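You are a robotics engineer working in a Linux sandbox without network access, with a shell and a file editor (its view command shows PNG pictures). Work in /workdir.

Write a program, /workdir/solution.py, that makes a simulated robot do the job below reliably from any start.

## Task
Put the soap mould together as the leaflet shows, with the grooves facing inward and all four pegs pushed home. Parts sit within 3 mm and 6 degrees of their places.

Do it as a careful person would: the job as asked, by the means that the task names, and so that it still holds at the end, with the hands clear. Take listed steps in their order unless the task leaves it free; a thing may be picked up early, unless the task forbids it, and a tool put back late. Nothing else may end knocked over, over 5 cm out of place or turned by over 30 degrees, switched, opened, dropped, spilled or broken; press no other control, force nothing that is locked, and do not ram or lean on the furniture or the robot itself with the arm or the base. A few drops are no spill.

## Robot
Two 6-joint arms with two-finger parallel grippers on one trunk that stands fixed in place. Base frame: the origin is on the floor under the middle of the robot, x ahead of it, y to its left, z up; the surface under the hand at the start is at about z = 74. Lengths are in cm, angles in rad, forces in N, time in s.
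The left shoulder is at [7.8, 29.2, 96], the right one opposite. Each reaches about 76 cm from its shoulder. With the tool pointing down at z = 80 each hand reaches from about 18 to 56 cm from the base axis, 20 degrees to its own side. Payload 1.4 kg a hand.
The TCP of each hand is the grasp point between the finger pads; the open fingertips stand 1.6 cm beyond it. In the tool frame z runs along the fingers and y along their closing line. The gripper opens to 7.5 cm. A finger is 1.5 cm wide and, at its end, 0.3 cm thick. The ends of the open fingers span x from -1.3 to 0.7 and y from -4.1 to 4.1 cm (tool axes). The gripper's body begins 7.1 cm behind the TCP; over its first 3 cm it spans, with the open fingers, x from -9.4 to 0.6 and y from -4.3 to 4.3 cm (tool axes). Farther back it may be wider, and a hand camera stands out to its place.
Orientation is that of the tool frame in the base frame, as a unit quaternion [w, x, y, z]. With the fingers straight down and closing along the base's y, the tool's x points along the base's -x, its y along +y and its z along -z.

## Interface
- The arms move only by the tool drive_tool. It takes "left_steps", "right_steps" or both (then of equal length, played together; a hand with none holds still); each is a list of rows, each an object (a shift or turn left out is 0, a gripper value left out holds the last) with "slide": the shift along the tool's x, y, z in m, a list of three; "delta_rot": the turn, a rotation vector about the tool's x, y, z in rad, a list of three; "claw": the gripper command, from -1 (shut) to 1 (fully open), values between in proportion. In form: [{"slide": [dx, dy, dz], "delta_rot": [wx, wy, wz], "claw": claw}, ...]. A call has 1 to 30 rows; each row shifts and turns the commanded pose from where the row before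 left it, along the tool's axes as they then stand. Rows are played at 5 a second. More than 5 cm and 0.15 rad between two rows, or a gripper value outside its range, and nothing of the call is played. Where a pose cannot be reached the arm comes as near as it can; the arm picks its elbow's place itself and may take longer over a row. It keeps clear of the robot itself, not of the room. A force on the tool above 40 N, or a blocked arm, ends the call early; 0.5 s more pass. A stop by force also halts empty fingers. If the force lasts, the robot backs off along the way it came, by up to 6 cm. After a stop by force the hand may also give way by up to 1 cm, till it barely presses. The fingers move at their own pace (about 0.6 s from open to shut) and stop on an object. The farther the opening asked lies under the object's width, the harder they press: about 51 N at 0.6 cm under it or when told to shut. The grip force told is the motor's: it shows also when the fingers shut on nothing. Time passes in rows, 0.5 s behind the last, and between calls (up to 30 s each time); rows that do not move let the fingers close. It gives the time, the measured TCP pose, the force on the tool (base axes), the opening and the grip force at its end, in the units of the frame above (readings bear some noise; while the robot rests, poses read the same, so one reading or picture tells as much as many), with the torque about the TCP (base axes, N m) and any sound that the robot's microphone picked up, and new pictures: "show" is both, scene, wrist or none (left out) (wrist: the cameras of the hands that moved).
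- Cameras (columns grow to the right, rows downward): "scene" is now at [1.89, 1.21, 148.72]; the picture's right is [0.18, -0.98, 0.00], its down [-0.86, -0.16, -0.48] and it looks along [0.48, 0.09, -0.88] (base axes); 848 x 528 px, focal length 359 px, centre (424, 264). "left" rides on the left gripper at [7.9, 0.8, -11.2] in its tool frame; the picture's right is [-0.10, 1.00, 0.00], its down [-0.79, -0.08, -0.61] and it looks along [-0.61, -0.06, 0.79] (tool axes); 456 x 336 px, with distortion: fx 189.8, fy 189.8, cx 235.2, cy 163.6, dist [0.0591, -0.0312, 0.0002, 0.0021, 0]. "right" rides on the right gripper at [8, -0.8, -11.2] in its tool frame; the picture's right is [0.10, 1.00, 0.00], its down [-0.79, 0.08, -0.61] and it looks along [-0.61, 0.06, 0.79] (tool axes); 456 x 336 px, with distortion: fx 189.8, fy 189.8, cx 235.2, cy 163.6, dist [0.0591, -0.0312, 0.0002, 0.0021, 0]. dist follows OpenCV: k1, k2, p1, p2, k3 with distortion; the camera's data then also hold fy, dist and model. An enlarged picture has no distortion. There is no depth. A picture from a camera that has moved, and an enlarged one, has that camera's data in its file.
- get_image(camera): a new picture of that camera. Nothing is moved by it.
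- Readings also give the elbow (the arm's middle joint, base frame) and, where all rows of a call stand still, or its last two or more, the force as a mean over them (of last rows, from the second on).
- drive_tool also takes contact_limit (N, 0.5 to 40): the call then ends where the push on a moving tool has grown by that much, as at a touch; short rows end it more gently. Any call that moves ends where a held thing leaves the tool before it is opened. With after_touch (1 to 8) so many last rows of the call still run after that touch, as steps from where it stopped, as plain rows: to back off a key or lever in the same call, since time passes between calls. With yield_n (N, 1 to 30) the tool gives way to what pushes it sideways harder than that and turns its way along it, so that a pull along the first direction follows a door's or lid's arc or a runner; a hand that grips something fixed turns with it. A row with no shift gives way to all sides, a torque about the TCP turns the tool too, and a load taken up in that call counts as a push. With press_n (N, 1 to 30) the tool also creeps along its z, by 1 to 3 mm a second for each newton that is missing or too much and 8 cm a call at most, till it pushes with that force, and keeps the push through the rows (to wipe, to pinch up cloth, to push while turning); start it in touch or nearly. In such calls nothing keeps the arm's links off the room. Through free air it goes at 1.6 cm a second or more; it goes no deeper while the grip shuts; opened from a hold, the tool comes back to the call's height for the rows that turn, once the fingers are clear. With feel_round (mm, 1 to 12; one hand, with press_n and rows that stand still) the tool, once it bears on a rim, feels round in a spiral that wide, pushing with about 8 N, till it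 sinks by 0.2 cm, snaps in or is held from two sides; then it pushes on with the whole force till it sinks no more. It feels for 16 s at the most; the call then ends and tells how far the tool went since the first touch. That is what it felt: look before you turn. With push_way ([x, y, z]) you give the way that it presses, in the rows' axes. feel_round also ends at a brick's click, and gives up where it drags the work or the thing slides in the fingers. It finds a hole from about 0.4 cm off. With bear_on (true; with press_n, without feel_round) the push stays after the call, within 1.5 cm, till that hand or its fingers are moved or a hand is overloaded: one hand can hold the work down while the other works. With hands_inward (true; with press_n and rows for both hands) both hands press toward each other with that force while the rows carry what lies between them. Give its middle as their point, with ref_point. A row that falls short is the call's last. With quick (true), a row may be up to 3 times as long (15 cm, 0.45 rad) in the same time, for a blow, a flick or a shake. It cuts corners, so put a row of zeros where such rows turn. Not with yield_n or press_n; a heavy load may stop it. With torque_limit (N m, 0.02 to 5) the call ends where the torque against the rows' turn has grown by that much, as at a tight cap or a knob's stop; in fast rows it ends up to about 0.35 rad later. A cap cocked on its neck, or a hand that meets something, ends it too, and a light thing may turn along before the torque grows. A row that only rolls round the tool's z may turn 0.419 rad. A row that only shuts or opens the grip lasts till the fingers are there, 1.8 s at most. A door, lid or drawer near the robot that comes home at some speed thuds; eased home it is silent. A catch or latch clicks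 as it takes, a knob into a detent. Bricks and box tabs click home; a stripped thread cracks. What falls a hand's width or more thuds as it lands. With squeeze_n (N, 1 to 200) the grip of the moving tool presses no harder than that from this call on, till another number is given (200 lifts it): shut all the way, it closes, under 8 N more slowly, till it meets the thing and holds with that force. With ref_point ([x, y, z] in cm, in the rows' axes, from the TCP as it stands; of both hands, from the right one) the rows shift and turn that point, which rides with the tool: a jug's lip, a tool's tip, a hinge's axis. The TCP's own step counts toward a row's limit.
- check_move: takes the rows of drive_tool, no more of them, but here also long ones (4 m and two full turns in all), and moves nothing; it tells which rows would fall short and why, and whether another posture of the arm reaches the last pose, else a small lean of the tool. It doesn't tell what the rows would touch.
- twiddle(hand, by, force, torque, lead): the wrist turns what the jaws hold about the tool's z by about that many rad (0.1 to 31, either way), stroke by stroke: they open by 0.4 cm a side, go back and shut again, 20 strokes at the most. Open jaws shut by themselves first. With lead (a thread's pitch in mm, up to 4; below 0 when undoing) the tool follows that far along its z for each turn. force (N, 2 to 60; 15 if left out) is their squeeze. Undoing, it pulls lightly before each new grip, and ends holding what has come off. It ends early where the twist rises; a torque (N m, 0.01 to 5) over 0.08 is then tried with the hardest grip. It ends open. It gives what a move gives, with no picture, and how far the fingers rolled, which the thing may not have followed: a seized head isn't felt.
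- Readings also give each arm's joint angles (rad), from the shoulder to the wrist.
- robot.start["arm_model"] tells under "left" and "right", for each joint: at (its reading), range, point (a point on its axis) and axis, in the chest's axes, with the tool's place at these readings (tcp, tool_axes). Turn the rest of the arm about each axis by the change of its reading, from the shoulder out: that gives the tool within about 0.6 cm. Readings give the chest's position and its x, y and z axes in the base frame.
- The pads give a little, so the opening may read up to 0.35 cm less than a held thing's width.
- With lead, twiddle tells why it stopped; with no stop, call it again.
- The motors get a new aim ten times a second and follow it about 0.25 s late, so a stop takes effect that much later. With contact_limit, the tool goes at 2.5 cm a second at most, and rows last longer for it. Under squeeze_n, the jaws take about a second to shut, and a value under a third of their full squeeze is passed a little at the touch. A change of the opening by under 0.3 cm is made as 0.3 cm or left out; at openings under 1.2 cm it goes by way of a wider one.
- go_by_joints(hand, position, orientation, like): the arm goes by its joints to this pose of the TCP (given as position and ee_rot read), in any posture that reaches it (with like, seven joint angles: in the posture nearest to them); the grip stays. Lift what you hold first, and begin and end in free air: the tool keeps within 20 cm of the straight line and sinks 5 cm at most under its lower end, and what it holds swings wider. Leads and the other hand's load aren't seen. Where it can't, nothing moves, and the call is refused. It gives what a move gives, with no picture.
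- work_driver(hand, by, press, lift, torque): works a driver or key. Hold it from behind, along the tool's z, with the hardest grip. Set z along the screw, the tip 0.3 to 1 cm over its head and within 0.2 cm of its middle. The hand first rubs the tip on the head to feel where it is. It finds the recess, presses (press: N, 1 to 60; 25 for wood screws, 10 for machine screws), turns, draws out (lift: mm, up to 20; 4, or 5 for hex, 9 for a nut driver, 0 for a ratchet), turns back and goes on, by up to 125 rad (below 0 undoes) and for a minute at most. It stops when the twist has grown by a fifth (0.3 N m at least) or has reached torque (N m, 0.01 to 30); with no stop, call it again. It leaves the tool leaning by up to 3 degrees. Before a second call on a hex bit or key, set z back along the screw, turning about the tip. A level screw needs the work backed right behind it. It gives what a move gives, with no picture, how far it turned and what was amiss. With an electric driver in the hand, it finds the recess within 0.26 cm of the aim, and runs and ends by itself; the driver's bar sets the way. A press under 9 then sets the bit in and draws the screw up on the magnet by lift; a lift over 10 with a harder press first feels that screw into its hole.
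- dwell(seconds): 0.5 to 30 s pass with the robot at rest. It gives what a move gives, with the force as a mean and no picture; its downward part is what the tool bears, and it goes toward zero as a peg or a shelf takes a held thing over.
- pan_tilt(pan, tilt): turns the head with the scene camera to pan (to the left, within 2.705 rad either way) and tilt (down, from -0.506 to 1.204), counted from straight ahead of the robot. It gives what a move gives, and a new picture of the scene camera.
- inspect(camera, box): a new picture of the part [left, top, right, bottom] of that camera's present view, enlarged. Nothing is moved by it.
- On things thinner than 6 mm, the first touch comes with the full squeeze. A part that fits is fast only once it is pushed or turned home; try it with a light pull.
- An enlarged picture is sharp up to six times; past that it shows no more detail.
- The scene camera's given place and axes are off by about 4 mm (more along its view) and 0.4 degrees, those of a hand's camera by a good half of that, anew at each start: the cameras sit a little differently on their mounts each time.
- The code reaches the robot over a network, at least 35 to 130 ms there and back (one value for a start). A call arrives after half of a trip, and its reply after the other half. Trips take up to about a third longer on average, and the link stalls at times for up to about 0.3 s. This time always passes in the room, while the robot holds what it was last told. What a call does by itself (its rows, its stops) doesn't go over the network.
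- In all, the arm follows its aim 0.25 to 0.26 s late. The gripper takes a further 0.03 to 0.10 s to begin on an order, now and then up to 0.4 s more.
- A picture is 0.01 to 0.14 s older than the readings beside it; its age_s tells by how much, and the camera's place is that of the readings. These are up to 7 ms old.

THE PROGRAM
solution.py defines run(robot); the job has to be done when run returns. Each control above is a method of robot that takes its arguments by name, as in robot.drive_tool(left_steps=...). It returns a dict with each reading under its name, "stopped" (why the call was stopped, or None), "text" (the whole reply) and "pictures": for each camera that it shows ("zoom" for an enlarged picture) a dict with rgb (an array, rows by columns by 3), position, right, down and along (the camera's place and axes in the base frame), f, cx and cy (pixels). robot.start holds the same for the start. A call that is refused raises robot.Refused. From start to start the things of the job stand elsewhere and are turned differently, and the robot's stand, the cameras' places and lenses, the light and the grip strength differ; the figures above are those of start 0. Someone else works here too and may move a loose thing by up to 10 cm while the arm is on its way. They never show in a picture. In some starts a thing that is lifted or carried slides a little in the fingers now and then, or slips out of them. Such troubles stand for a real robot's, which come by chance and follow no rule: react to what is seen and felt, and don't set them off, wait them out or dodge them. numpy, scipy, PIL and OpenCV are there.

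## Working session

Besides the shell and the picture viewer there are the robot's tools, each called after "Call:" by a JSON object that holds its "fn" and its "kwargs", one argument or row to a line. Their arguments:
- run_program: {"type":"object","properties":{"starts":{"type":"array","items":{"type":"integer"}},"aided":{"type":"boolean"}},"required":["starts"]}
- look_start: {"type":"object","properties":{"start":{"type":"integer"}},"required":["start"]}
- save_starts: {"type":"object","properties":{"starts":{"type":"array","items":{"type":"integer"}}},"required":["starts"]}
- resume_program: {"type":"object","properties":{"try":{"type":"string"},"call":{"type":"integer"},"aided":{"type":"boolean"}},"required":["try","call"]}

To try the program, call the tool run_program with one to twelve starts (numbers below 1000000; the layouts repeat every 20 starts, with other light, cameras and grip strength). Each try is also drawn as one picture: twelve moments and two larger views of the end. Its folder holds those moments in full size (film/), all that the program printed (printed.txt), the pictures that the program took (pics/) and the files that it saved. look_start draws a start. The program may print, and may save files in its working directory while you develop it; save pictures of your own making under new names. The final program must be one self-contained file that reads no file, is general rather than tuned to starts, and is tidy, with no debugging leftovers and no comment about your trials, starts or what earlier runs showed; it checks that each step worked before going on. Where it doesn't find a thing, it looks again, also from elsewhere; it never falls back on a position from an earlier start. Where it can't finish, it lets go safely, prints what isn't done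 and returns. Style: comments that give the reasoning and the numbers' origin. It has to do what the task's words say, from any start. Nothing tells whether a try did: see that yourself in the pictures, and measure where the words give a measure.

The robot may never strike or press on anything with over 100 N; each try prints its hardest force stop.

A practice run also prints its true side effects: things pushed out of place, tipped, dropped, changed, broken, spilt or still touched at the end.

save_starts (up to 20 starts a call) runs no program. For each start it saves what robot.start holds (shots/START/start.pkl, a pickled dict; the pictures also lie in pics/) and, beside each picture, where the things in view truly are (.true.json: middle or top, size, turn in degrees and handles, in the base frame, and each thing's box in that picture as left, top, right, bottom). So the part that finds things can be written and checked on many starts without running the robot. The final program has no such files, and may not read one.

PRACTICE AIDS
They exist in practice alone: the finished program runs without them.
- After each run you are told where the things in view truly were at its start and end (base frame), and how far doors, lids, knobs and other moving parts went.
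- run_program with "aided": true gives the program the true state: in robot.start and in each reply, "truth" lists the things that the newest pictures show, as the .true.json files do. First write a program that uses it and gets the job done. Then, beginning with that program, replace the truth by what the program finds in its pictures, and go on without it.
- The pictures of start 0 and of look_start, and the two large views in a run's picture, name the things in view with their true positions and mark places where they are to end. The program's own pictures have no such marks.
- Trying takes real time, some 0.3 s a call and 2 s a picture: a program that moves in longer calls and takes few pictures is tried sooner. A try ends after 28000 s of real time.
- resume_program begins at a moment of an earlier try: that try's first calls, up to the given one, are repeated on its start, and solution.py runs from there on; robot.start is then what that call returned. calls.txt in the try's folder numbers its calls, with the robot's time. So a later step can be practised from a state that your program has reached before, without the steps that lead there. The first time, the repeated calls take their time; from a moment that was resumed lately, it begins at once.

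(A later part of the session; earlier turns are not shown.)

```bash
cd /workdir; cat src/i_hands.py
```

```text
# ---------------------------------------------------------------------------
# Handling: travelling, taking a part, and bringing it into a seat by sight.
# ---------------------------------------------------------------------------

class Handling:
    TRIES = 14, 6               # at getting a part past the rim of its seat, and at getting it on inside

    def __init__(self, world):
        self.world, self.parked, self.wary = world, set(), True

    # -- travelling ---------------------------------------------------------

    @staticmethod
    def outline(arm):
        """Corners of the hand and its load, in the hand's frame."""
        nodes = [arm.hand] + arm.fingers + [arm.load] * (arm.load is not None)
        return np.vstack([apply(inv(arm.hand.pose) @ node.pose, node.shape.vertices) for node in nodes])

    @staticmethod
    def raised(arm, T, rise):
        """The joints for T lifted straight up by so much, or as far as the arm reaches."""
        rises = np.linspace(max(rise, 0), 0, 25)
        joints = arm.model.joints_for(shifted(np.tile(T, (len(rises), 1, 1)), np.outer(rises, UP)))
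        margin = joint_margin(joints, least_bend=0.12)
        return joints[(margin >= min(0.02, margin.max())).argmax()]

    def travel(self, arm, goal, opening=None):
        """Go up and swing over everything on the table, to stop above the goal."""
        if joint_margin(self.raised(arm, goal, 12), least_bend=0.12) < -0.02:
            raise Trouble(f"a pose is out of the {arm.side} arm's reach")
        for other in self.world.arms:
            if other is not arm:
                self.park(other)
        self._swing(arm, goal, opening)

    def park(self, arm):
        if arm not in self.parked:
            self._swing(arm, arm.model.pose_at(arm.resting), None)
            self.parked.add(arm)

    def _swing(self, arm, goal, opening):
        self.parked.discard(arm)
        outline, world = self.outline(arm), self.world
        first, last = (np.clip(self.raised(arm, T, SAFE_Z - apply(T, outline)[:, 2].min()), JOINT_LOW, JOINT_HIGH)
                       for T in (arm.hand.pose, goal))

        def between(share, lift, fold):
            # Turning the shoulder lifts the hand even at full stretch; bending the elbow draws it in.
            q = first + (last - first) * share + np.array([0, -lift, 0, 0, 0, 0]) \
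                + fold * np.sin(np.pi * share) * np.array([0, -0.55, 1, -0.45, 0, 0])
            return np.clip(q, JOINT_LOW + 0.01, JOINT_HIGH - 0.01)

        def clear(lift, fold):
            points = np.array([apply(arm.model.pose_at(between(share, lift, fold)), outline)
                               for share in np.linspace(0, 1, 13)])
            low = points[2:-2][points[2:-2, :, 2] < TABLE_Z + 30]
            return points[..., 2].min() > SAFE_Z - 0.4, world.charted(world.from_other, low).min(initial=9) > 0

        for fold in (0, 0.35, 0.7):
            lift = next((lift for lift in np.arange(0, 0.4, 0.025) if clear(lift, fold)[0]), 0.4)
            if clear(lift, fold)[1]:
                break
        poses = arm.straight(arm.aim, tool_pose(arm.side, first), 2.5)
        if lift:
            poses += arm.swung(first, between(0, lift, fold))
        poses += arm.spaced(lambda share: tool_pose(arm.side, between(share, lift, fold)))
        if lift:
            poses += arm.swung(between(1, lift, fold), last)
        self.check(arm, arm.play(poses, opening))
        self.check_free(arm)

    @staticmethod
    def check(arm, stopped):
        if arm.lost_load:
            raise Trouble(f"the {arm.load.name} is no longer in the {arm.side} hand")
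        if stopped:
            raise Trouble(f"the {arm.side} arm stopped: {stopped}")

    @staticmethod
    def check_free(arm):
        """A free hand comes to rest within about 4 mm of its command."""
        distance, angle = apart(arm.aim, arm.reading)
        if distance > 1.0 or angle > 3 * DEG:
            # The robot cuts a command short, without saying so, where the arm would meet its body.
            arm.start_afresh()
            raise Trouble(f"something holds the {arm.side} hand back")

    def go(self, arm, *goals, row_cm=1.5):
        """A straight move through free air."""
        short = apart(arm.hand.pose, goals[-1])[0] < 1
        self.check(arm, arm.move(*goals, row_cm=row_cm))
        self.check_free(arm)
        if short:
            arm.learn_sag()

    # -- looking ------------------------------------------------------------

    def look(self, arm, middle, doubts, close_ups=(), head_f=1300, starts=10, pressing=False):
        """Measure the hand, and the frames in doubts, with the hand's camera and the head's. A hand that is pressing
        on something bends away from its readings."""
        world = self.world
        views = [world.hand_view(arm)]
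        views += [world.hand_view(arm, point, 2.2) for point in close_ups
                  if views[0].shows(views[0].pixels(point)[0], -15)]
        views.append(world.head_view(middle, head_f))
        near = [thing for thing in world.things() if thing.shape.gap(apply(inv(thing.pose), [middle]))[0] < 18]
        far, fits = bool(arm.unseen > 15), []
        for more, starts in [(0, 40 if far else starts), (0.2, 60)] + [(1.0, 120)] * far:
            # A right match has a support of 0.2 to 0.6 in the hand's view, a match with the wrong edges about 0.1.
            doubt = arm.doubt() + (more + 0.08 * pressing) * doubt_of(1, 2.5)
            fits.append(Fit(views, near or [world.base], world.bodies(), {arm.hand: doubt, **doubts},
                            starts, rounds=4, load=arm.load))
            fits[-1].undo()
            if fits[-1].support(view=0)[0] > (0.3 if far else 0.17):
                break
            log("weak", *fits[-1].support(view=0))
        fit = max(fits, key=lambda fit: fit.support(view=0)[0] - 0.02 * fits.index(fit))
        # Someone may have moved a thing. Right after a survey only those that are measured are held to this.
        for thing in world.loose():
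            support, count = fit.support(*world.group(thing))
            if count > 40 and support < (0.2 if thing in doubts else 0.12 * self.wary) * thing.plainness:
                log("missing", thing.name, support, count, fit)
                thing.found = not thing.fallen
                raise Trouble(f"the {thing.name} is not where it was")
        support, count = fit.support(view=0)
        if count > 40 and support < 0.15:
            log("lost", support, count, fit)
            raise Trouble(f"the {arm.side} hand's camera does not show what it should")
        fit.redo()
        arm.seen()
        return fit

    def look_at(self, arm, thing, share=0.4):
        """Measure the hand against a thing that is not held; share is 1 if that has not been seen for a while."""
        root = thing.chain()[-1]
        if self.world.holder(thing):
            doubts = {thing: share * doubt_of(0.3, 1.5)}
        else:
            doubts = {root: share * root.doubt(0.3, 1.2), **self.world.play_in(root, share)}
        doubts.setdefault(thing, doubt_of([0.1, 0.06, 0.06], [1.5, 0.5, 0.4]))
        return self.look(arm, apply(thing.pose, thing.shape.bounds.mean(0)), doubts)

    def look_at_load(self, arm, seat, slid=0.1, swung=0.3, pressing=False):
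        """Measure the load against the seat. Since the last look it may have slid along the fingers (cm) and swung
        between the pads (degrees); held by a round piece, it swings more easily."""
        part, before = arm.load, arm.grasp.local
        swing = swung + 1.5 * (part.kind == "peg")
        doubts = {arm.grasp: doubt_of([0.03 + 0.1 * slid + 0.01 * swung, 0.03, slid], [0.4, swing, 0.3])}
        if arm.grip.rough:
            doubts = {arm.grasp: doubt_of(slid, 1 + 10 * slid)}
        if seat.parent is not None:
            shoved = 2.0 if pressing and seat.sideways else 1.0
            doubts[seat.parent] = flat_doubt(0.12 * shoved, 0.4 * shoved)
            doubts.update(self.world.play_in(seat.parent, min(3 * slid, 1)))
        for holder in seat.holders:
            holder.part.pose = holder.nominal
            doubts[holder.part] = doubt_of([0.07, 0.07, 0.001], [0.3, 0.01, 0.2])
        reach = 0.9 * part.shape.bounds[1, 0]
        ends = [apply(part.pose, [s * reach, 0, 1]) for s in (BOTH if reach > 1 else [0])]
        fit = self.look(arm, apply(part.pose, [0, 0, 1]), doubts, ends, head_f=60000 / (2 * reach + 14),
                        starts=40 if swung > 1 else 10, pressing=pressing)
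        support, count = fit.support(part)
        if support < 0.2 * part.plainness and count > 10 and (not pressing or seat.short_by(part) > seat.depth - 0.5):
            # A wide search finds some match anywhere, so it is believed only if that is plainly the better one.
            wide = Fit(fit.views, [part], self.world.bodies(), {arm.grasp: doubt_of([0.5, 0.05, 0.8], [1, 10, 1])}, 80, 4)
            log("wide", support, *wide.support(), own_step(before, arm.grasp.local), wide)
            if wide.support()[0] < max(1.7 * support, 0.25 * part.plainness):
                wide.undo()
        arm.grip.pose = inv(part.pose) @ arm.hand.pose

    def get_acquainted(self, arm):
        """First look over the base: how far off the readings are, and where the camera truly sits on the hand."""
        world, root = self.world, ARM_ROOT[arm.side]
        toward = world.base.pose[:3, 3] + [0, arm.sign * 12, 0] - root
        out = unit(toward * [1, 1, 0])
        place = root * [1, 1, 0] + out * min(toward @ out, 42) + UP * TABLE_Z
        for opening in (FULL_OPENING, 4.0, 6.0):
            self.travel(arm, pose(place, downward(np.arctan2(-out[1], -out[0]), 10 * DEG)), opening)
            self.look(arm, place, {})
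            seen_at = arm.camera.pose
            view = world.hand_view(arm, arm.hand.pose[:3, 3], 2.2)
            arm.camera.local = arm.mount
            fit = Fit([view], arm.fingers, world.bodies(), {arm.camera: doubt_of(0.25, 0.15)}, starts=40, rounds=4)
            log("mount", own_step(arm.mount, arm.camera.local), *fit.support(), fit)
            arm.hand.pose = seen_at @ inv(arm.camera.local)
            arm.model.learn(arm.joints, arm.hand.pose, 1.0)
            if fit.support()[0] > 0.33:
                break
        arm.acquainted = True

    def look_round(self):
        """Look for lost things with the hands' cameras, which see behind what hides them from the head."""
        world = self.world
        for arm, heading in itertools.product(world.arms, (-45, -10, 25)):
            if arm.load is None and arm.acquainted and not all(thing.found for thing in world.loose()):
                out = rot_z(arm.sign * heading * DEG)[:, 0]
                place = ARM_ROOT[arm.side] * [1, 1, 0] + out * 44 + UP * (TABLE_Z + 22)
                self.travel(arm, pose(place, downward(np.arctan2(-out[1], -out[0]), 35 * DEG)), FULL_OPENING)
                view = self.look(arm, place * [1, 1, 0] + UP * TABLE_Z, {}).views[0]
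                world.search_all(TableMap([view]))

    # -- taking -------------------------------------------------------------

    def come_down(self, arm, thing, goal, opening):
        """Bring the empty hand over a thing and then down to the pose goal(), which follows that thing."""
        if self.world.holder(thing):
            self._swing(arm, backed_off(goal(), Handover.WAIT), opening)
        else:
            self.travel(arm, backed_off(goal()), opening)
        self.look_at(arm, thing, 1.0)
        for _ in range(3):
            self.go(arm, backed_off(goal()), row_cm=2.5)
            self.look_at(arm, thing)
            distance, angle = apart(backed_off(goal()), arm.hand.pose)
            if distance < 0.6 and angle < 2 * DEG:
                break
        for _ in range(3):
            self.go(arm, goal(), row_cm=1.0)
            self.look_at(arm, thing)
            distance, angle = apart(goal(), arm.hand.pose)
            if distance < 0.25 and angle < 1 * DEG:
                break

    def seize(self, hop):
        arm, part, grip = hop.arm, hop.part, hop.grip

        def on(frame):
            return frame.pose @ pose(R=rot_z(hop.start)) @ grip.pose

        def goal():
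            # A part that leans in its stand is set upright by the closing fingers.
            upright = on(part.seat if part.parent in self.world.stands else part)
            return upright @ pose(own_step(upright, on(part))[:3] * [1, 0, 1])

        self.come_down(arm, part, goal, grip.opening)
        off = own_step(on(part), arm.hand.pose)
        arm.set_opening(0)
        if abs(arm.gap - grip.width + 0.1) > 0.35:
            gap = arm.gap
            if gap < grip.width / 2 and not self.world.holder(part):
                self.world.lose(part)
            arm.set_opening(grip.opening)
            self.go(arm, backed_off(arm.hand.pose), row_cm=1.0)
            raise Trouble(f"the fingers closed to {gap:.1f} cm on the {part.name}")
        if part.seat is not None:
            part.seat.release()
        # The pads centre the part and turn it parallel to themselves.
        arm.load, arm.grip = part, copy.copy(grip)
        arm.grip.pose = grip.pose @ pose(off[:3] * [1, 0, 1], rot_y(off[4]))
        arm.grasp.local = pose(grip.pad)
        part.ride_on(arm.grasp)
        part.pose = arm.hand.pose @ inv(arm.grip.pose)

    def take(self, hop):
        seat = hop.part.seat
        self.seize(hop)
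        way, depth = (UP, 0.0) if seat is None else (seat.pose[:3, :3] @ seat.way, seat.depth)
        self.go(hop.arm, shifted(hop.arm.hand.pose, way * (depth + 0.8)), row_cm=0.8)

    def hand_over(self, plan):
        """Pick up a lying part, if it is not yet held, and pass it upright to the other hand."""
        giver, part = plan.give.arm, plan.part
        if giver.load is None:
            self.take(plan.give)
        air = Seat("the air", part.kind, None, plan.place)
        self.travel(giver, plan.place @ giver.grip.pose)
        self.look_at_load(giver, air, 0.35, 2.0)
        self.go(giver, plan.place @ giver.grip.pose)
        try:
            self.seize(plan.take)
        except Trouble:
            plan.take.arm.move(backed_off(plan.take.arm.hand.pose, plan.WAIT))
            self.park(plan.take.arm)
            raise
        giver.load = None
        giver.set_opening(giver.grip.opening + 0.8)
        self.go(giver, backed_off(giver.hand.pose, plan.WAIT))
        self.park(giver)

    def pull(self, pull):
        """Draw a thing nearer. Returns whether it is found about where it should have slid to."""
        arm, thing, distance = pull.arm, pull.thing, pull.distance
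        self.come_down(arm, thing, lambda: pull.hand(-pull.BEHIND), pull.opening)
        touch, command, drawn = pull.hand(), pull.hand(-pull.BEHIND), -pull.BEHIND
        while drawn < distance - 0.4:
            # The wrist gives way, which lifts the fingertips; each step makes up for that.
            off = step_between(touch, arm.hand.pose)[:3]
            command = shifted(command, pull.way * min(distance - drawn, 1.2) - UP * 0.7 * off[2])
            self.check(arm, arm.move(command, row_cm=0.6))
            drawn = step_between(touch, arm.hand.pose)[:3] @ pull.way
            log("pulled", drawn, off[2], arm.force)
            if apart(command, arm.hand.pose)[0] > 6:
                break
        free = pull.hand(drawn - pull.BEHIND)
        thing.pose = pull.outcome(max(drawn, 0))
        self.go(arm, shifted(free, UP * 0.3), backed_off(free))
        views = [self.world.head_view(thing.pose[:3, 3], 1100)]
        thing.found = self.world.fit_alone(thing, views, 1.0, 5, starts=60)[0] > self.world.BORNE_OUT
        return thing.found

    # -- placing ------------------------------------------------------------

    @staticmethod
    def hand_at(hop, out, aside=(0, 0, 0)):
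        """The hand's pose with its load that far short of home."""
        seat, place = hop.seat, pose(hop.seat.way * out + aside)
        if seat.sideways and out < 0:
            # A push from the side bends the wrist, 28 cm up. Bending it the other way keeps the board upright.
            place = pose(UP * 28 + aside, rot_x(-out / 28)) @ pose(UP * -28)
        return seat.pose @ place @ pose(R=rot_z(hop.turn)) @ hop.arm.grip.pose

    def put(self, hop):
        """Bring the load into the hop's seat and let go. Returns whether it is right home."""
        arm, seat, entry = hop.arm, hop.seat, hop.seat.depth + 0.3
        self.travel(arm, self.hand_at(hop, 0, seat.approach))
        self.look_at_load(arm, seat, 0.35, 1.0)
        low = self.hand_at(hop, 0, seat.approach)
        self.go(arm, arm.model.pose_at(self.raised(arm, low, arm.hand.pose[2, 3] - low[2, 3] - 1.5)), low, row_cm=2.0)
        self.look_at_load(arm, seat, 0.15)
        try:
            if seat.depth:
                self.go(arm, self.hand_at(hop, entry, UP * 0.15 * seat.sideways), row_cm=0.5)
                self.look_at_load(arm, seat)
            home = self.work_in(hop)
        except Trouble:
            if not arm.lost_load:
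                self.back_out(hop)
            raise
        self.let_go(arm, seat)
        return home

    def back_out(self, hop):
        """Draw the load clear of its seat. One that is well in, or does not come, is left there instead, for with
        it the hand would carry off half the mould."""
        arm, seat = hop.arm, hop.seat
        if seat.short_by(hop.part) > seat.depth / 2:
            stopped = arm.move(self.hand_at(hop, seat.depth + 0.8))
            if not stopped and apart(arm.aim, arm.reading)[0] < 1.0:
                return
        self.let_go(arm, seat)

    def press_home(self, hop):
        """Take hold of a part that stands proud of its seat and push it in."""
        self.seize(hop)
        try:
            self.look_at_load(hop.arm, hop.seat)
            self.work_in(hop)
        finally:
            self.let_go(hop.arm, hop.seat)

    def work_in(self, hop):
        """Move the load home in stages. The fits are about as close as the arm's scatter, so a part may catch on a
        rim; it is then drawn back and tried again a little to one side. Returns whether it is right home."""
        arm, part, seat = hop.arm, hop.part, hop.seat
        # The arm yields 1 cm to 25 N from below but to 2.5 N from the side; `give` makes a firm, harmless push.
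        # Stages of 1.56 times that also meet the second rim of a short divider, half way down, with that push.
        give = 1.5 if seat.sideways else 0.55
        enough = 4 if seat.sideways else 20     # N; the base slides at about 5
        stages = [*np.arange(seat.depth - give, 0, -1.56 * give), -0.6 * give]
        hover = UP * 0.05 * seat.sideways       # a side board slides more easily just off the base
        across = np.array([[1, 0, 0], np.cross(seat.way, [1, 0, 0]) * (0.5 if seat.sideways else 1)])
        stage, failures = sum(out > max(seat.short_by(part), 0) for out in stages), collections.Counter()
        again, harder = False, 0.0
        while stage < len(stages):
            out, tries, at_rim = stages[stage], failures[stage], stage == 0 and seat.depth > 0
            if tries > self.TRIES[not at_rim] / (1 + (out < 0)) and seat.short_by(part) < min(seat.depth / 2, 0.9):
                # So near home the part stays put, and a fresh grip may do what this one cannot.
                return False
            if tries > self.TRIES[not at_rim]:
                raise Trouble(f"the {part.name} does not go into its seat")
            # The tries spread out like the seeds of a sunflower. Inside the seat it takes more to shift the part,
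            # and one that sticks there is pushed harder, if there is force to spare.
            radius = (0.045 if at_rim else 0.11) * np.sqrt(max(tries - 1, 0))
            aside = hover + radius * np.array([np.cos(2.4 * tries), np.sin(2.4 * tries)]) @ across
            spare = arm.force @ seat.pose[:3, :3] @ seat.way < enough
            harder = min(harder + 0.18 * spare, 0.55) if again and not at_rim else 0.0
            if again:
                back = min(np.inf if at_rim else seat.short_by(part) + 0.6 * give, seat.depth + 0.3)
                self.check(arm, arm.move(self.hand_at(hop, back, aside), row_cm=give))
                if at_rim:
                    arm.learn_sag()
            self.check(arm, arm.move(self.hand_at(hop, out - harder, aside), row_cm=0.6 * give))
            # Caught at one end, a part swings between the pads under some 5 N, and the hand hardly lags.
            allowed = seat.slack if out < 0 else out + 0.6 * give
            if out < 0 or stage < 2 or seat.short_by(part) > allowed - 0.1:
                self.look_at_load(arm, seat, 0.08, 3, pressing=True)
            log("stage", out, "try", tries, "short", seat.short_by(part), own_step(self.hand_at(hop, out), arm.hand.pose), arm.force)
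            again = seat.short_by(part) > allowed
            if again and seat.short_by(part) > max(seat.depth - 0.8, seat.depth / 2):
                stage = 0
            failures[stage] += again
            stage += not again
        return True

    def let_go(self, arm, seat):
        part, grip = arm.load, arm.grip
        # The push is taken off first, or the hand would spring on when the fingers open.
        arm.move(shifted(arm.hand.pose, seat.pose[:3, :3] @ seat.way * -0.05))
        arm.set_opening(grip.opening)
        arm.load, part.fallen = None, False
        part.ride_on(None)
        if seat.parent is None:
            part.pose = pose([*part.pose[:2, 3], seat.pose[2, 3]], rot_z(yaw_of(part.pose)))
        else:
            part.pose = seat.pose
            seat.take(part)
        self.go(arm, backed_off(arm.hand.pose), row_cm=1.0)
        self.look_at(arm, part, 0.4 if seat.parent is self.world.base else 1.0)
        log("let go", part.name, own_step(seat.pose, part.pose))

    def lay_down(self, arm):
        """The last resort: lower the load on to a free stretch of the table, the way it was taken, and let go."""
        part, grip, obstacles = arm.load, arm.grip, Obstacles(self.world, [arm.load])
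        turned = part.shape.vertices @ grip.attitude.T
        hovering = pose([*-turned[:, :2].mean(0), 0.6 - turned[:, 2].min()], grip.attitude)
        places = sorted((seat.pose @ hovering for seat in free_places(self.world, part)),
                        key=lambda T: -joint_margin(arm.model.joints_for(T @ grip.pose)))
        hand = next(T @ grip.pose for T in places if obstacles.room_for_part(T, part.shape) > 0.5
                    and obstacles.lets_in(T @ grip.pose, grip.opening, 0.4))
        self.travel(arm, hand)
        arm.move(hand, shifted(hand, UP * -0.6))
        arm.set_opening(grip.opening)
        self.world.lose(part)
        arm.load = None
        self.go(arm, backed_off(arm.hand.pose))
```

```bash
cd /workdir; cat src/h_plan.py
```

```text
# ---------------------------------------------------------------------------
# Planning: which arm takes a part with which grip, and where the part is set
# down on the way if no one grip serves at both ends.
# ---------------------------------------------------------------------------

SAFE_Z = TABLE_Z + 11.2     # hands travel above this; the pegs of the finished mould end 9.2 cm above the table
TRUNK_X, TRUNK_TOP = 17.8, 86.6     # check_move holds a hand back at 16.4 and 86.2, as read; readings may be 2 cm off


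class Grip:
    """The hand's pose in a part's frame. `point` of the part comes to lie at `pad` of the tool; `room` is left
    between the part and each open finger. The hand comes from above when the part is turned by `lying`."""

    def __init__(self, point, heading, pitch, width, cost, room=0.7, pad=(-0.3, 0, 0.6), rough=False, lying=None):
        self.flat, self.attitude = lying is not None, np.eye(3) if lying is None else lying
        R = self.attitude.T @ downward(heading, pitch * DEG)
        self.pose, self.pad = pose(point - R @ pad, R), pad
        self.width, self.opening, self.rough = width, width + 2 * room, rough
        self.name = f"{'flat ' * self.flat}at {point[0]:.0f}, heading {heading / DEG:.0f}, pitch {pitch}"
        # At a pitch of 10 degrees the wrist is right above the fingertips, and a push bends it least.
        self.cost = cost + ((pitch - 10) / 25) ** 2


def backed_off(T, share=1.0):
    """Where an open hand waits before it takes the pose T: its tips are then a centimetre above the part."""
    up_between_fingers = UP - T[..., :3, 1] * T[..., 2, 1, None]
    return shifted(T, share * (up_between_fingers * 1.2 - T[..., :3, 2] * 2.0))


def tips_below_pad(pitch):
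    """How far the lowest corner of the fingertips lies below a grip's usual pad point."""
    return np.cos(pitch * DEG) + max(0.97 * np.sin(pitch * DEG), -0.09 * np.sin(pitch * DEG))


def hand_shapes(T, opening):
    return [(T, PALM)] + [(T @ pose([0, s * opening / 2, 0]), FINGERS[s]) for s in BOTH]


def gap_between(these, those):
    """Least distance between two lists of (pose, shape)."""
    return min(b.gap(apply(inv(B) @ A, a.points)).min()
               for one, other in ((these, those), (those, these)) for A, a in one for B, b in other)


@functools.lru_cache
def grips_for(kind):
    pitches = range(-20, 46, 5)
    if kind == "peg":
        # When a peg is home, the side board's top is at 5.0 of its height; the fingertips stay 0.55 cm above that.
        return [Grip([0, 0, 5.55 + tips_below_pad(pitch)], 0, pitch, 1.6, 0, room=1.0) for pitch in range(0, 51, 5)]
    (_, _, _), (_, half, top) = SHAPES[kind].bounds
    top, span = {"end board": (5.58, 4), "short divider": (5, 1.2), "long divider": (5, 6)}.get(kind, (top, 10))
    grips = []
    for heading in [0, np.pi] if kind in NOTCHES else [0]:
        for x, pitch in itertools.product(np.linspace(-span, span, 5 if span < 5 else 11), pitches):
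            # A batten is so low that the fingertips have to be kept 0.25 cm above its underside.
            grips.append(Grip([x, 0, max(top - 0.9, tips_below_pad(pitch) + 0.25)], heading, pitch, 2 * half,
                              (x / 4) ** 2, room=1.2 if "divider" in kind else 0.7))
    if kind == "end board":
        # A dowel can be taken from any side, and so at full stretch. That is only to bring the board nearer.
        for s, heading, pitch in itertools.product(BOTH, np.arange(0, 360, 15) * DEG, (30, 40, 45, 50)):
            grips.append(Grip([s * DOWEL_Y, 0, 6.45], heading, pitch, 0.84, 6, pad=(0.1, 0, 1.15), rough=True))
    return grips


# Where a lying part offers two parallel faces to the pads: place along it, and their heights in the upright part.
FLAT_SPOTS = {
    "end board": [(x, 0, 5.58) for x in (-2.5, 0, 2.5)] + [(s * 9.6, 2.1, TENON_TOP) for s in BOTH],
    "side board": [(x, 0, 5) for x in range(-14, 15, 2)],
    "long divider": [(x, 0, 5) for x in (-9.8, -4.9, 0, 4.9, 9.8)],
    "short divider": [(x, 0, 5) for x in (-6, -4.5, 0, 4.5, 6)],
    "batten": [(x, 0, 1.3) for x in range(-12, 13, 3)],
}


@functools.lru_cache
def flat_grips_for(kind):
    """Grips on a part that lies on its side."""
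    shape, grips = SHAPES[kind], []
    for heading, pitch in itertools.product((0, np.pi), range(-30, 46, 15)):
        if kind == "peg":
            # The shank lies 0.6 cm above the table, and the fingertips have to reach past its middle.
            grips += [Grip([0.45 - tips_below_pad(pitch), 0, z], heading, pitch, 0.85, (pitch / 15) ** 2,
                           lying=rot_y(np.pi / 2)) for z in (2.0, 3.0)]
            continue
        half = shape.bounds[1, 1]
        above = tips_below_pad(pitch) + min(0.5 * half, 0.25) - half
        grips += [Grip([x, face * above, (low + high) / 2], heading, pitch, high - low,
                       (x / 5) ** 2 + (pitch / 60 / half) ** 2, room=0.55, lying=rot_x(face * np.pi / 2))
                  for face in BOTH for x, low, high in FLAT_SPOTS[kind]]
    return [grip for grip in grips if gap_between(hand_shapes(grip.pose, grip.width + 0.5), [(np.eye(4), shape)]) > 0.15]


class Obstacles:
    """Things that a hand or its load must keep clear of; with `built`, also the mould as it will stand."""

    def __init__(self, world, without=(), built=False):
        self.world = world
        if built:
            without = list(without) + [part for part in world.parts if part.kind != "batten"]
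        self.things = [(inv((thing.seat or thing).pose), thing.shape) for thing in world.things() if thing not in without]
        if built:
            self.things += [(inv(seat.nominal), SHAPES[seat.kind]) for step in world.steps[:-1] for seat in step]
        self.points = np.vstack([apply(np.linalg.inv(T), shape.points) for T, shape in self.things])

    def gap(self, points):
        """Least distance of the points from the things and the table."""
        least = points[:, 2].min() - TABLE_Z
        for T, shape in self.things:
            own = apply(T, points)
            near = own[((own > shape.bounds[0] - 2) & (own < shape.bounds[1] + 2)).all(1)]
            least = shape.gap(near).min(initial=least)
        return least

    def room_for_hand(self, T, opening):
        """Clearance of a hand, the space between its fingers included. The rough palm needs 0.5 cm more."""
        own = apply(inv(T), self.points)
        own = own[(abs(own[:, 1]) < 7) & (own[:, 2] < 3) & (abs(own[:, 0]) < 12)]
        folded = np.c_[own[:, 0], np.maximum(abs(own[:, 1]) - opening / 2, 0.14), own[:, 2]]
        tips = FINGERS[1].vertices + [0, opening / 2, 0]
        tips, palm = apply(T, np.vstack([tips, tips * [1, -1, 1]])), apply(T, PALM.vertices)
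        outline = np.vstack([tips, palm])
        from_other = self.world.charted(self.world.from_other, outline[outline[:, 2] < TABLE_Z + 20]).min(initial=9)
        from_trunk = (palm[:, ::2] - [TRUNK_X, TRUNK_TOP]).max(1).min()
        return min(FINGERS[1].gap(folded).min(initial=9), PALM.gap(own[own[:, 2] < -3]).min(initial=9) - 0.5,
                   self.gap(tips), self.gap(palm) - 0.5, from_other - 0.5, from_trunk)

    def lets_in(self, T, opening, margin):
        """Whether a hand can come down to T. Heights are known better than places, so it is tried a little higher."""
        return all(self.room_for_hand(at, opening) > margin
                   for at in (shifted(T, UP * max(margin - 0.05, 0)), backed_off(T, 0.5), backed_off(T)))

    def room_for_part(self, T, shape):
        own = apply(inv(T), self.points)
        near = own[((own > shape.bounds[0] - 2) & (own < shape.bounds[1] + 2)).all(1)]
        return min(shape.gap(near).min(initial=9), self.gap(apply(T, shape.points)))

    def bears(self, T, shape):
        """Whether a shape would stay in the pose T: it can't sink, whichever end it dips."""
        middle, across = apply(T, shape.bounds.mean(0)), unit(np.cross(UP, T[:3, 0]))
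        sunk = [pose(middle - UP * 0.5, rot_exp(across * s * 0.15)) @ pose(-middle) @ T for s in BOTH]
        return all(self.room_for_part(place, shape) < 0 for place in sunk)

    def rests(self, T, shape, eye):
        """T moved along the line of sight from eye: down to the table, and up to wherever the shape comes clear."""
        sight = eye - apply(T, shape.bounds.mean(0))
        sight /= sight[2]
        lowest = shifted(T, sight * (TABLE_Z - apply(T, shape.vertices)[:, 2].min()))
        places = np.array([shifted(lowest, sight * rise) for rise in np.arange(0, 9.5, 0.25)])
        clear = np.array([self.room_for_part(place, shape) > -0.1 for place in places])
        return places[np.r_[not clear[1:5].any() or clear[0], clear[1:] & ~clear[:-1]]]


def spare_seats(world, part):
    """Free places where a part stands safely for a while. Dividers and pegs need a slot or a hole."""
    if part.kind in CUES:
        return free_places(world, part)
    return [seat for seat in world.slots + sum(world.steps, [])
            if seat.kind == part.kind and seat.part is None and seat.parent.found]


def free_places(world, part):
    """Places with room for a part on the table; an end board may also stand on the middle of the base."""
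    low, high = part.shape.bounds
    line = np.outer(np.linspace(low[0], high[0], 15), [1, 0, 0])
    others = np.vstack([apply(thing.pose, thing.shape.points) for thing in world.things()
                        if thing not in (part, world.base)])
    tree, to_base, seats = cKDTree(others[:, :2]), inv(world.base.pose), []
    for x, y, yaw in itertools.product(range(24, 62, 3), range(-45, 66, 3), np.arange(0, 360, 30) * DEG):
        T = pose([x, y, TABLE_Z], rot_z(yaw))
        points = apply(T, line)
        on_base = abs(apply(to_base, points))[:, :2]
        if part.kind == "end board" and (on_base[2:-2] < [END_X - 2.5, 8]).all():
            T[2, 3] += BASE_TOP
        elif (on_base < [16.5 + 2.5, 11.5 + 2.5]).all(1).any() or world.charted(world.from_edge, points).min() < 2.5:
            continue
        if world.charted(world.from_other, points).min() > 4 and tree.query(points[:, :2])[0].min() > 3:
            seats.append(Seat(f"a free place at ({x}, {y})", part.kind, None, T))
            # A board that topples may slide on for some 10 cm.
            seats[-1].risk = max(10 - world.charted(world.from_edge, points).min(), 0) / 3
    return seats


def strain(margin):
    """The cost of a pose whose joints are this far from their ends."""
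    return np.where(margin > 0.03, (np.maximum(0.35 - margin, 0) / 0.17) ** 2, np.inf)


Hop = collections.namedtuple("Hop", "part arm grip start seat turn cost")


class Planner:
    """Finds the cheapest way for a part into a seat. Costs stand for awkwardness: grips off the middle, a leaning
    hand, joints near their ends, and every setting down, the more so near the table's edge."""

    HOP_COST = 4.0

    def __init__(self, world, part, goal, margin=0.4, built=False):
        self.world, self.part, self.margin = world, part, margin
        self.obstacles = Obstacles(world, [part], built)
        held = [(arm, arm.grip) for arm in world.arms if arm.load is part]
        self.holds = held + [(arm, grip) for arm in world.arms for grip in grips_for(part.kind)]
        here = part.seat or Seat("its place", part.kind, None, part.pose)
        self.seats, self.costs, self.checked = [], np.zeros((0, len(part.turns), len(self.holds))), set()
        self._add([here, goal])
        if held:
            self.start_with(0)

    def start_with(self, hold):
        """The part is already in this hold, so the first hop has to do with it."""
        self.costs[0] = np.inf
        self.costs[0, 0, hold] = 0
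        self.checked.add((0, 0, hold))

    def _add(self, seats):
        turns = np.array([pose(R=rot_z(turn)) for turn in self.part.turns])
        places = np.array([seat.pose for seat in seats])
        drawn = np.array([T[:3, :3] @ seat.approach for T, seat in zip(places, seats)]) * 1.1
        costs, risks = np.zeros((len(seats), len(turns), len(self.holds))), np.array([[seat.risk] for seat in seats])
        for k, (arm, grip) in enumerate(self.holds):
            hands = places[:, None] @ turns @ grip.pose
            margin = np.min([joint_margin(arm.model.joints_for(T))
                             for T in (hands, shifted(hands, drawn[:, None]), backed_off(hands))], axis=0)
            costs[..., k] = strain(margin) + risks + grip.cost / 2 + self.part.mishaps[arm, grip.name]
            costs[[grip.flat or grip.rough and seat.depth > 0 for seat in seats], :, k] = np.inf
        self.seats, self.costs = self.seats + seats, np.concatenate([self.costs, costs])

    def _clear(self, seat, turn, hold):
        grip, seat = self.holds[hold][1], self.seats[seat]
        T = seat.pose @ pose(R=rot_z(self.part.turns[turn])) @ grip.pose
        if PALM.gap(apply(inv(grip.pose), self.part.shape.points)).min() < 0.8:
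            return False
        return self.obstacles.lets_in(T, grip.opening, self.margin)

    def _cheapest(self):
        """Cost and stops (seat, turn, hold) of the cheapest route from the first seat to the second."""
        turn, cost = self.costs.argmin(1), self.costs.min(1)
        reached = np.where(np.arange(len(cost)) == 0, 0.0, np.inf)
        routes, best = [[]] * len(cost), (np.inf, [])
        for _ in range(3):
            taken = reached[:, None] + cost
            source = taken.argmin(0)
            brought = taken.min(0) + cost + self.HOP_COST
            hold, reached = brought.argmin(1), brought.min(1)
            routes = [routes[source[h]] + [(source[h], turn[source[h], h], h), (s, turn[s, h], h)]
                      for s, h in enumerate(hold)]
            best = min(best, (reached[1], routes[1]), key=lambda found: found[0])
        return best

    def _solve(self):
        while True:
            total, stops = self._cheapest()
            if total == np.inf:
                return total, []
            blocked = [stop for stop in stops if stop not in self.checked and not self._clear(*stop)]
            if not blocked:
                return total, stops
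            self.checked.update(set(stops) - set(blocked))
            self.costs[tuple(np.transpose(blocked))] = np.inf

    def route(self, relays=True):
        """The hops of the best route, each with the cost of the whole; none if there is no way."""
        total, stops = self._solve()
        if relays and total > 2.5 * self.HOP_COST and len(self.seats) == 2:
            spare = [seat for seat in spare_seats(self.world, self.part) if seat is not self.seats[1]]
            if spare:
                self._add(spare)
                total, stops = self._solve()
        return [Hop(self.part, *self.holds[hold], self.part.turns[first], self.seats[seat], self.part.turns[last], total)
                for (_, first, hold), (seat, last, _) in zip(stops[::2], stops[1::2])]


class Handover:
    """No one grip both picks a lying part up and stands it on its edge. So one hand takes it across its height and
    holds it out, upright or leaning, and the other takes it from there by its top."""

    WAIT = 3.5          # the empty hand comes and leaves by a pose backed off this many times as far as usual

    def __init__(self, world, part, goal, margin):
        self.world, self.part, self.margin = world, part, margin
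        lean = rot_y if part.kind == "peg" else rot_x
        self.places = np.array([pose([x, y, TABLE_Z + z], rot_z(yaw * DEG) @ lean(tilt * DEG)) for x, y, z, yaw, tilt
                                in itertools.product((35, 41, 47), (-12, 0, 12), (18, 24), range(0, 360, 15), range(-60, 61, 15))])
        self.planner = Planner(world, part, goal, margin)
        self.give = self.take = self.place = None

    def _strain(self, arm, hands):
        joints = [arm.model.joints_for(T) for T in (hands, backed_off(hands, self.WAIT))]
        return strain(np.minimum(*map(joint_margin, joints)))

    def _picks(self, arm):
        """The best few grips, with their costs, in which the arm can pick the part up."""
        if any(other.load is self.part for other in self.world.arms):
            return [(0.0, arm.grip)] if arm.load is self.part else []
        rated = []
        for grip in flat_grips_for(self.part.kind):
            T = self.part.pose @ grip.pose
            margin = joint_margin(arm.model.joints_for(np.array([T, backed_off(T)]))).min()
            cost = strain(margin) + grip.cost / 2 + self.part.mishaps[arm, grip.name]
            if cost < np.inf and self.planner.obstacles.lets_in(T, grip.opening, self.margin):
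                rated.append((cost, grip))
        return sorted(rated, key=lambda pick: pick[0])[:12]

    def _options(self):
        """Pairs of holds that meet at some place, with their cost and that of each place."""
        for giver, taker in itertools.permutations(self.world.arms):
            gives = [(cost + self._strain(giver, self.places @ grip.pose), grip) for cost, grip in self._picks(giver)]
            for hold, (arm, grip) in enumerate(self.planner.holds):
                if gives and arm is taker and not grip.rough and grip.cost < 4:
                    for turn in self.part.turns:
                        taking = self._strain(taker, self.places @ pose(R=rot_z(turn)) @ grip.pose)
                        taking += grip.cost + self.part.mishaps[arm, grip.name]
                        for giving, flat in gives:
                            best = np.argpartition(giving + taking, 6)[:6]
                            yield ((giving + taking)[best].min(), Hop(self.part, giver, flat, 0, None, 0, 0), hold, turn,
                                   sorted(best, key=lambda k: giving[k] + taking[k]))

    def _passes(self, hop, place, others):
        """Whether a hand keeps clear of the others, and of the table, on its way between a grip and its rest."""
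        T = place @ pose(R=rot_z(hop.start)) @ hop.grip.pose
        model, opening = hop.arm.model, hop.grip.opening
        waiting = model.joints_for(backed_off(T, self.WAIT))
        near = [backed_off(T, share) for share in (0, 1, 2)]
        far = [model.pose_at(q) for q in np.linspace(waiting, hop.arm.resting, 14)]
        return (joint_margin(waiting) > 0.03
                and all((apply(at, PALM.vertices).min(0) > [TRUNK_X, -99, SAFE_Z + 1]).all() for at in (T, far[0]))
                and all(gap_between(hand_shapes(at, opening), others[1:]) > 1.0 for at in near)
                and all(gap_between(hand_shapes(at, opening), others) > 2.5 for at in far))

    def plan(self):
        """Choose both grips and the meeting place. Returns whether there is a way."""
        usable = functools.lru_cache(lambda hold: self.planner.start_with(hold) or bool(self.planner.route()))
        for cost, give, hold, turn, places in sorted(self._options(), key=lambda option: option[0])[:1500]:
            take = Hop(self.part, *self.planner.holds[hold], turn, None, 0, cost)

            def shapes(hop, place):
                return [(place, self.part.shape)] + hand_shapes(place @ pose(R=rot_z(hop.start)) @ hop.grip.pose, hop.grip.opening)

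            if cost < np.inf and gap_between(shapes(give, np.eye(4))[1:], shapes(take, np.eye(4))[1:]) > 1.0 and usable(hold):
                for place in self.places[places]:
                    if self._passes(give, place, shapes(take, place)) and self._passes(take, place, shapes(give, place)):
                        self.give, self.take, self.place = give, take, place
                        return True
        return False


class Pull:
    """Draws a low thing nearer that is out of a grip's reach: the open fingers, which reach farther when they lean
    outward, go down behind its long side and come back. The hand is at `along` of that side. Rolled by a quarter
    turn and shut, it guides the thing less well, but reaches 3 cm farther and keeps its camera off the table."""

    BEHIND = 0.9        # between the fingers and the thing when they go down
    TIP_HEIGHT = 0.45

    def __init__(self, thing, arm, along, pitch, roll):
        self.thing, self.arm, self.along, self.pitch, self.roll = thing, arm, along, pitch * DEG, roll
        self.opening, self.distance = 0.0 if roll else FULL_OPENING, 0.0
        self.side = np.sign(apply(inv(thing.pose), ARM_ROOT[arm.side])[1])

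    @property
    def way(self):
        return self.thing.pose[:3, 1] * self.side

    def hand(self, drawn=0.0):
        """The hand's pose when the fingers have come this far beyond their first touch."""
        _, half, height = self.thing.shape.bounds[1]
        R = downward(np.arctan2(self.way[1], self.way[0]), self.pitch) @ rot_z(self.roll * np.pi / 2)
        corner = [0.14, -0.45 * self.roll] if self.roll else [FINGER_FRONT, 0]
        behind = half + (height - self.TIP_HEIGHT) * np.tan(self.pitch) - drawn
        tip = apply(self.thing.pose, [self.along, -self.side * behind, self.TIP_HEIGHT])
        return pose(tip - R @ [*corner, FINGER_SECTIONS[0][0]], R)

    def outcome(self, drawn):
        """Where the thing slides to. Pulled off its middle it also turns, against friction that acts on average a
        quarter of its length from the middle."""
        lever = np.sign(self.along) * max(abs(self.along) - self.opening / 2, 0)
        spread = (self.thing.shape.bounds[1, 0] / 2) ** 2
        T = self.thing.pose
        return nudged(T, np.r_[self.way * spread, 0, 0, self.side * lever] * drawn / (spread + lever**2))

    def extend(self, world, most):
        """Find how far the thing can be drawn. Returns that distance."""
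        for_hand, for_thing = Obstacles(world), Obstacles(world, world.group(self.thing))
        start = self.hand(-self.BEHIND)
        if joint_margin(self.arm.model.joints_for(np.array([start, shifted(start, UP * 3)]))).min() < 0.06 \
                or for_hand.room_for_hand(start, self.opening) < 0.25:
            return 0.0
        for drawn in np.arange(1, most + 0.1, 0.5):
            hand, T = self.hand(drawn), shifted(self.outcome(drawn), UP)
            if joint_margin(self.arm.model.joints_for(hand)) < 0.06 or for_thing.room_for_hand(hand, self.opening) < 0.25 \
                    or for_thing.room_for_part(T, self.thing.shape) < 0.7 \
                    or world.charted(world.from_edge, apply(T, self.thing.shape.vertices)).min() < 1:
                break
            self.distance = drawn
        return self.distance


def pulls_for(world, thing, most):
    """For each arm, place along the thing and roll, the most upright pull that is worth while."""
    places, rolls = ([0], [0]) if thing is world.base else ([-12, -9, -6, 0, 6, 9, 12], [0, -1, 1])
    found = []
    for arm, along, roll in itertools.product(world.arms, places, rolls):
        pulls = (Pull(thing, arm, along, pitch, roll) for pitch in range(15, 56, 5))
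        found += itertools.islice((pull for pull in pulls if pull.extend(world, most) >= 2), 1)
    return found
```

```bash
cd /workdir; cat dev/fall2.py; cat dev/build.py; ls dev; ls runs | tail -15
```

```text
# regression over recorded drops: python fall2.py [filter...]; -p also plans
from fall1 import *
import re,ast,io
def cases(pattern):
    for f in sorted(glob.glob(f'/workdir/runs/{pattern}/log.txt')):
        run=f.split('/')[3]
        if not os.path.exists(f'/workdir/runs/{run}/pics'): continue
        L=open(f).read().splitlines()
        for i,l in enumerate(L):
            if 'no longer in' in l:
                name=l.split('the ')[1].split(' is')[0]; st=[x.split()[2] for x in L[i:i+4] if ' STATE ' in x]
                j=next((j for j in range(i,min(i+40,len(L)-1)) if f' search {name} ' in L[j]),None)
                tr=[ast.literal_eval(t) for t in re.findall(r'\(\[.*?\)',L[j+1])] if j and 'truth' in L[j+1] else []
                if st: yield run,st[0],name,tr
if __name__=='__main__':
    a=[x for x in sys.argv[1:] if not x.startswith('-')]
    for run,call,name,tr in cases(a[0]):
        if a[1:] and not any(k in name or k==call for k in a[1:]): continue
        prog._LOG=sys.stdout if '-v' in sys.argv else io.StringIO()
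        job=resurvey(run,call); w=job.world; p=next(p for p in w.parts if p.name==name); t0=time.time()
        for o in w.parts:
            if o.fallen: o.found=False
        lost=[o for o in w.loose() if o.kind==p.kind and not o.found]; w.survey()
        if tr: p=min(lost,key=lambda o:np.linalg.norm(apply(o.pose,o.shape.bounds.mean(0))-tr[0][0])); name=p.name
        c=apply(p.pose,p.shape.bounds.mean(0))
        err=min([(np.linalg.norm(c-t[0]),t) for t in tr],default=(-1,''))
        sup=[l.split(name)[1].split()[0] for l in (prog._LOG.getvalue().splitlines() if '-v' not in sys.argv else []) if f'search {name}' in l]
        print(run[-4:],call,name,'found' if p.found else 'NOT  ',*sup[:1],p.seat.name if p.seat else '',c.round(1),f'tilt {tilt_of(p.pose)/DEG:.0f} err {err[0]:.1f}',err[1] if err[0]>1.2 or not p.found else '',f'{time.time()-t0:.0f}s',flush=True)
import glob,re,sys
def source(final):
    s='\n\n'.join(open(f).read().rstrip('\n')+'\n' for f in sorted(glob.glob('/workdir/src/[a-z]_*.py')))
    if final: s=''.join(l for l in s.splitlines(True) if not l.lstrip().startswith('log('))
    return s
if __name__=='__main__':
    a=sys.argv[1:]+[None,None]
    if a[0]=='final': open('/workdir/solution.py','w').write(source(True))
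    else:
        # usage: build.py [state file|-] [stop at kind]; the program text is embedded so that later edits do not affect queued tries
        text=source(False)+'\n'+open('/workdir/dev/viz.py').read().split('def campose')[0]+open('/workdir/dev/hooks.py').read()
        open('/workdir/dev/prog.py','w').write(text)
        open('/workdir/solution.py','w').write("import sys,types\nprog=sys.modules['prog']=types.ModuleType('prog')\nexec(compile(%r,'/workdir/dev/prog.py','exec'),prog.__dict__)\ndef run(robot): prog.dev_run(robot,%r,%r)\n"%(text,None if a[0]=='-' else a[0],a[1]))
__pycache__
ba.py
base0.py
bench.py
build.py
cal0.py
cal1.py
cal2.py
callmap.py
chart0.py
chk.py
data.py
det0.py
det1.py
drops.json
drops.sh
e.py
ed.py
err0.py
err1.py
err2.py
fake.py
fall0.py
fall1.py
fall2.py
fall2.sh
fing.py
ghost.py
hooks.py
inner.py
job0.py
kin0.py
lags.py
lay.py
lg.sh
lib.py
mont.py
one.py
ortho.py
ortho2.py
peg12.py
plan0.py
prog.py
pull0.py
q.py
replay.py
shapes_p.py
stat1.py
stat2.py
sysid.py
t1.py
thick.py
two.py
viz.py
030_start82
030_start84
031_start3000
031_start3001
031_start3002
031_start3003
031_start3004
031_start3005
031_start3006
031_start3007
031_start3008
031_start3009
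031_start3010
031_start3011
032_start7
```

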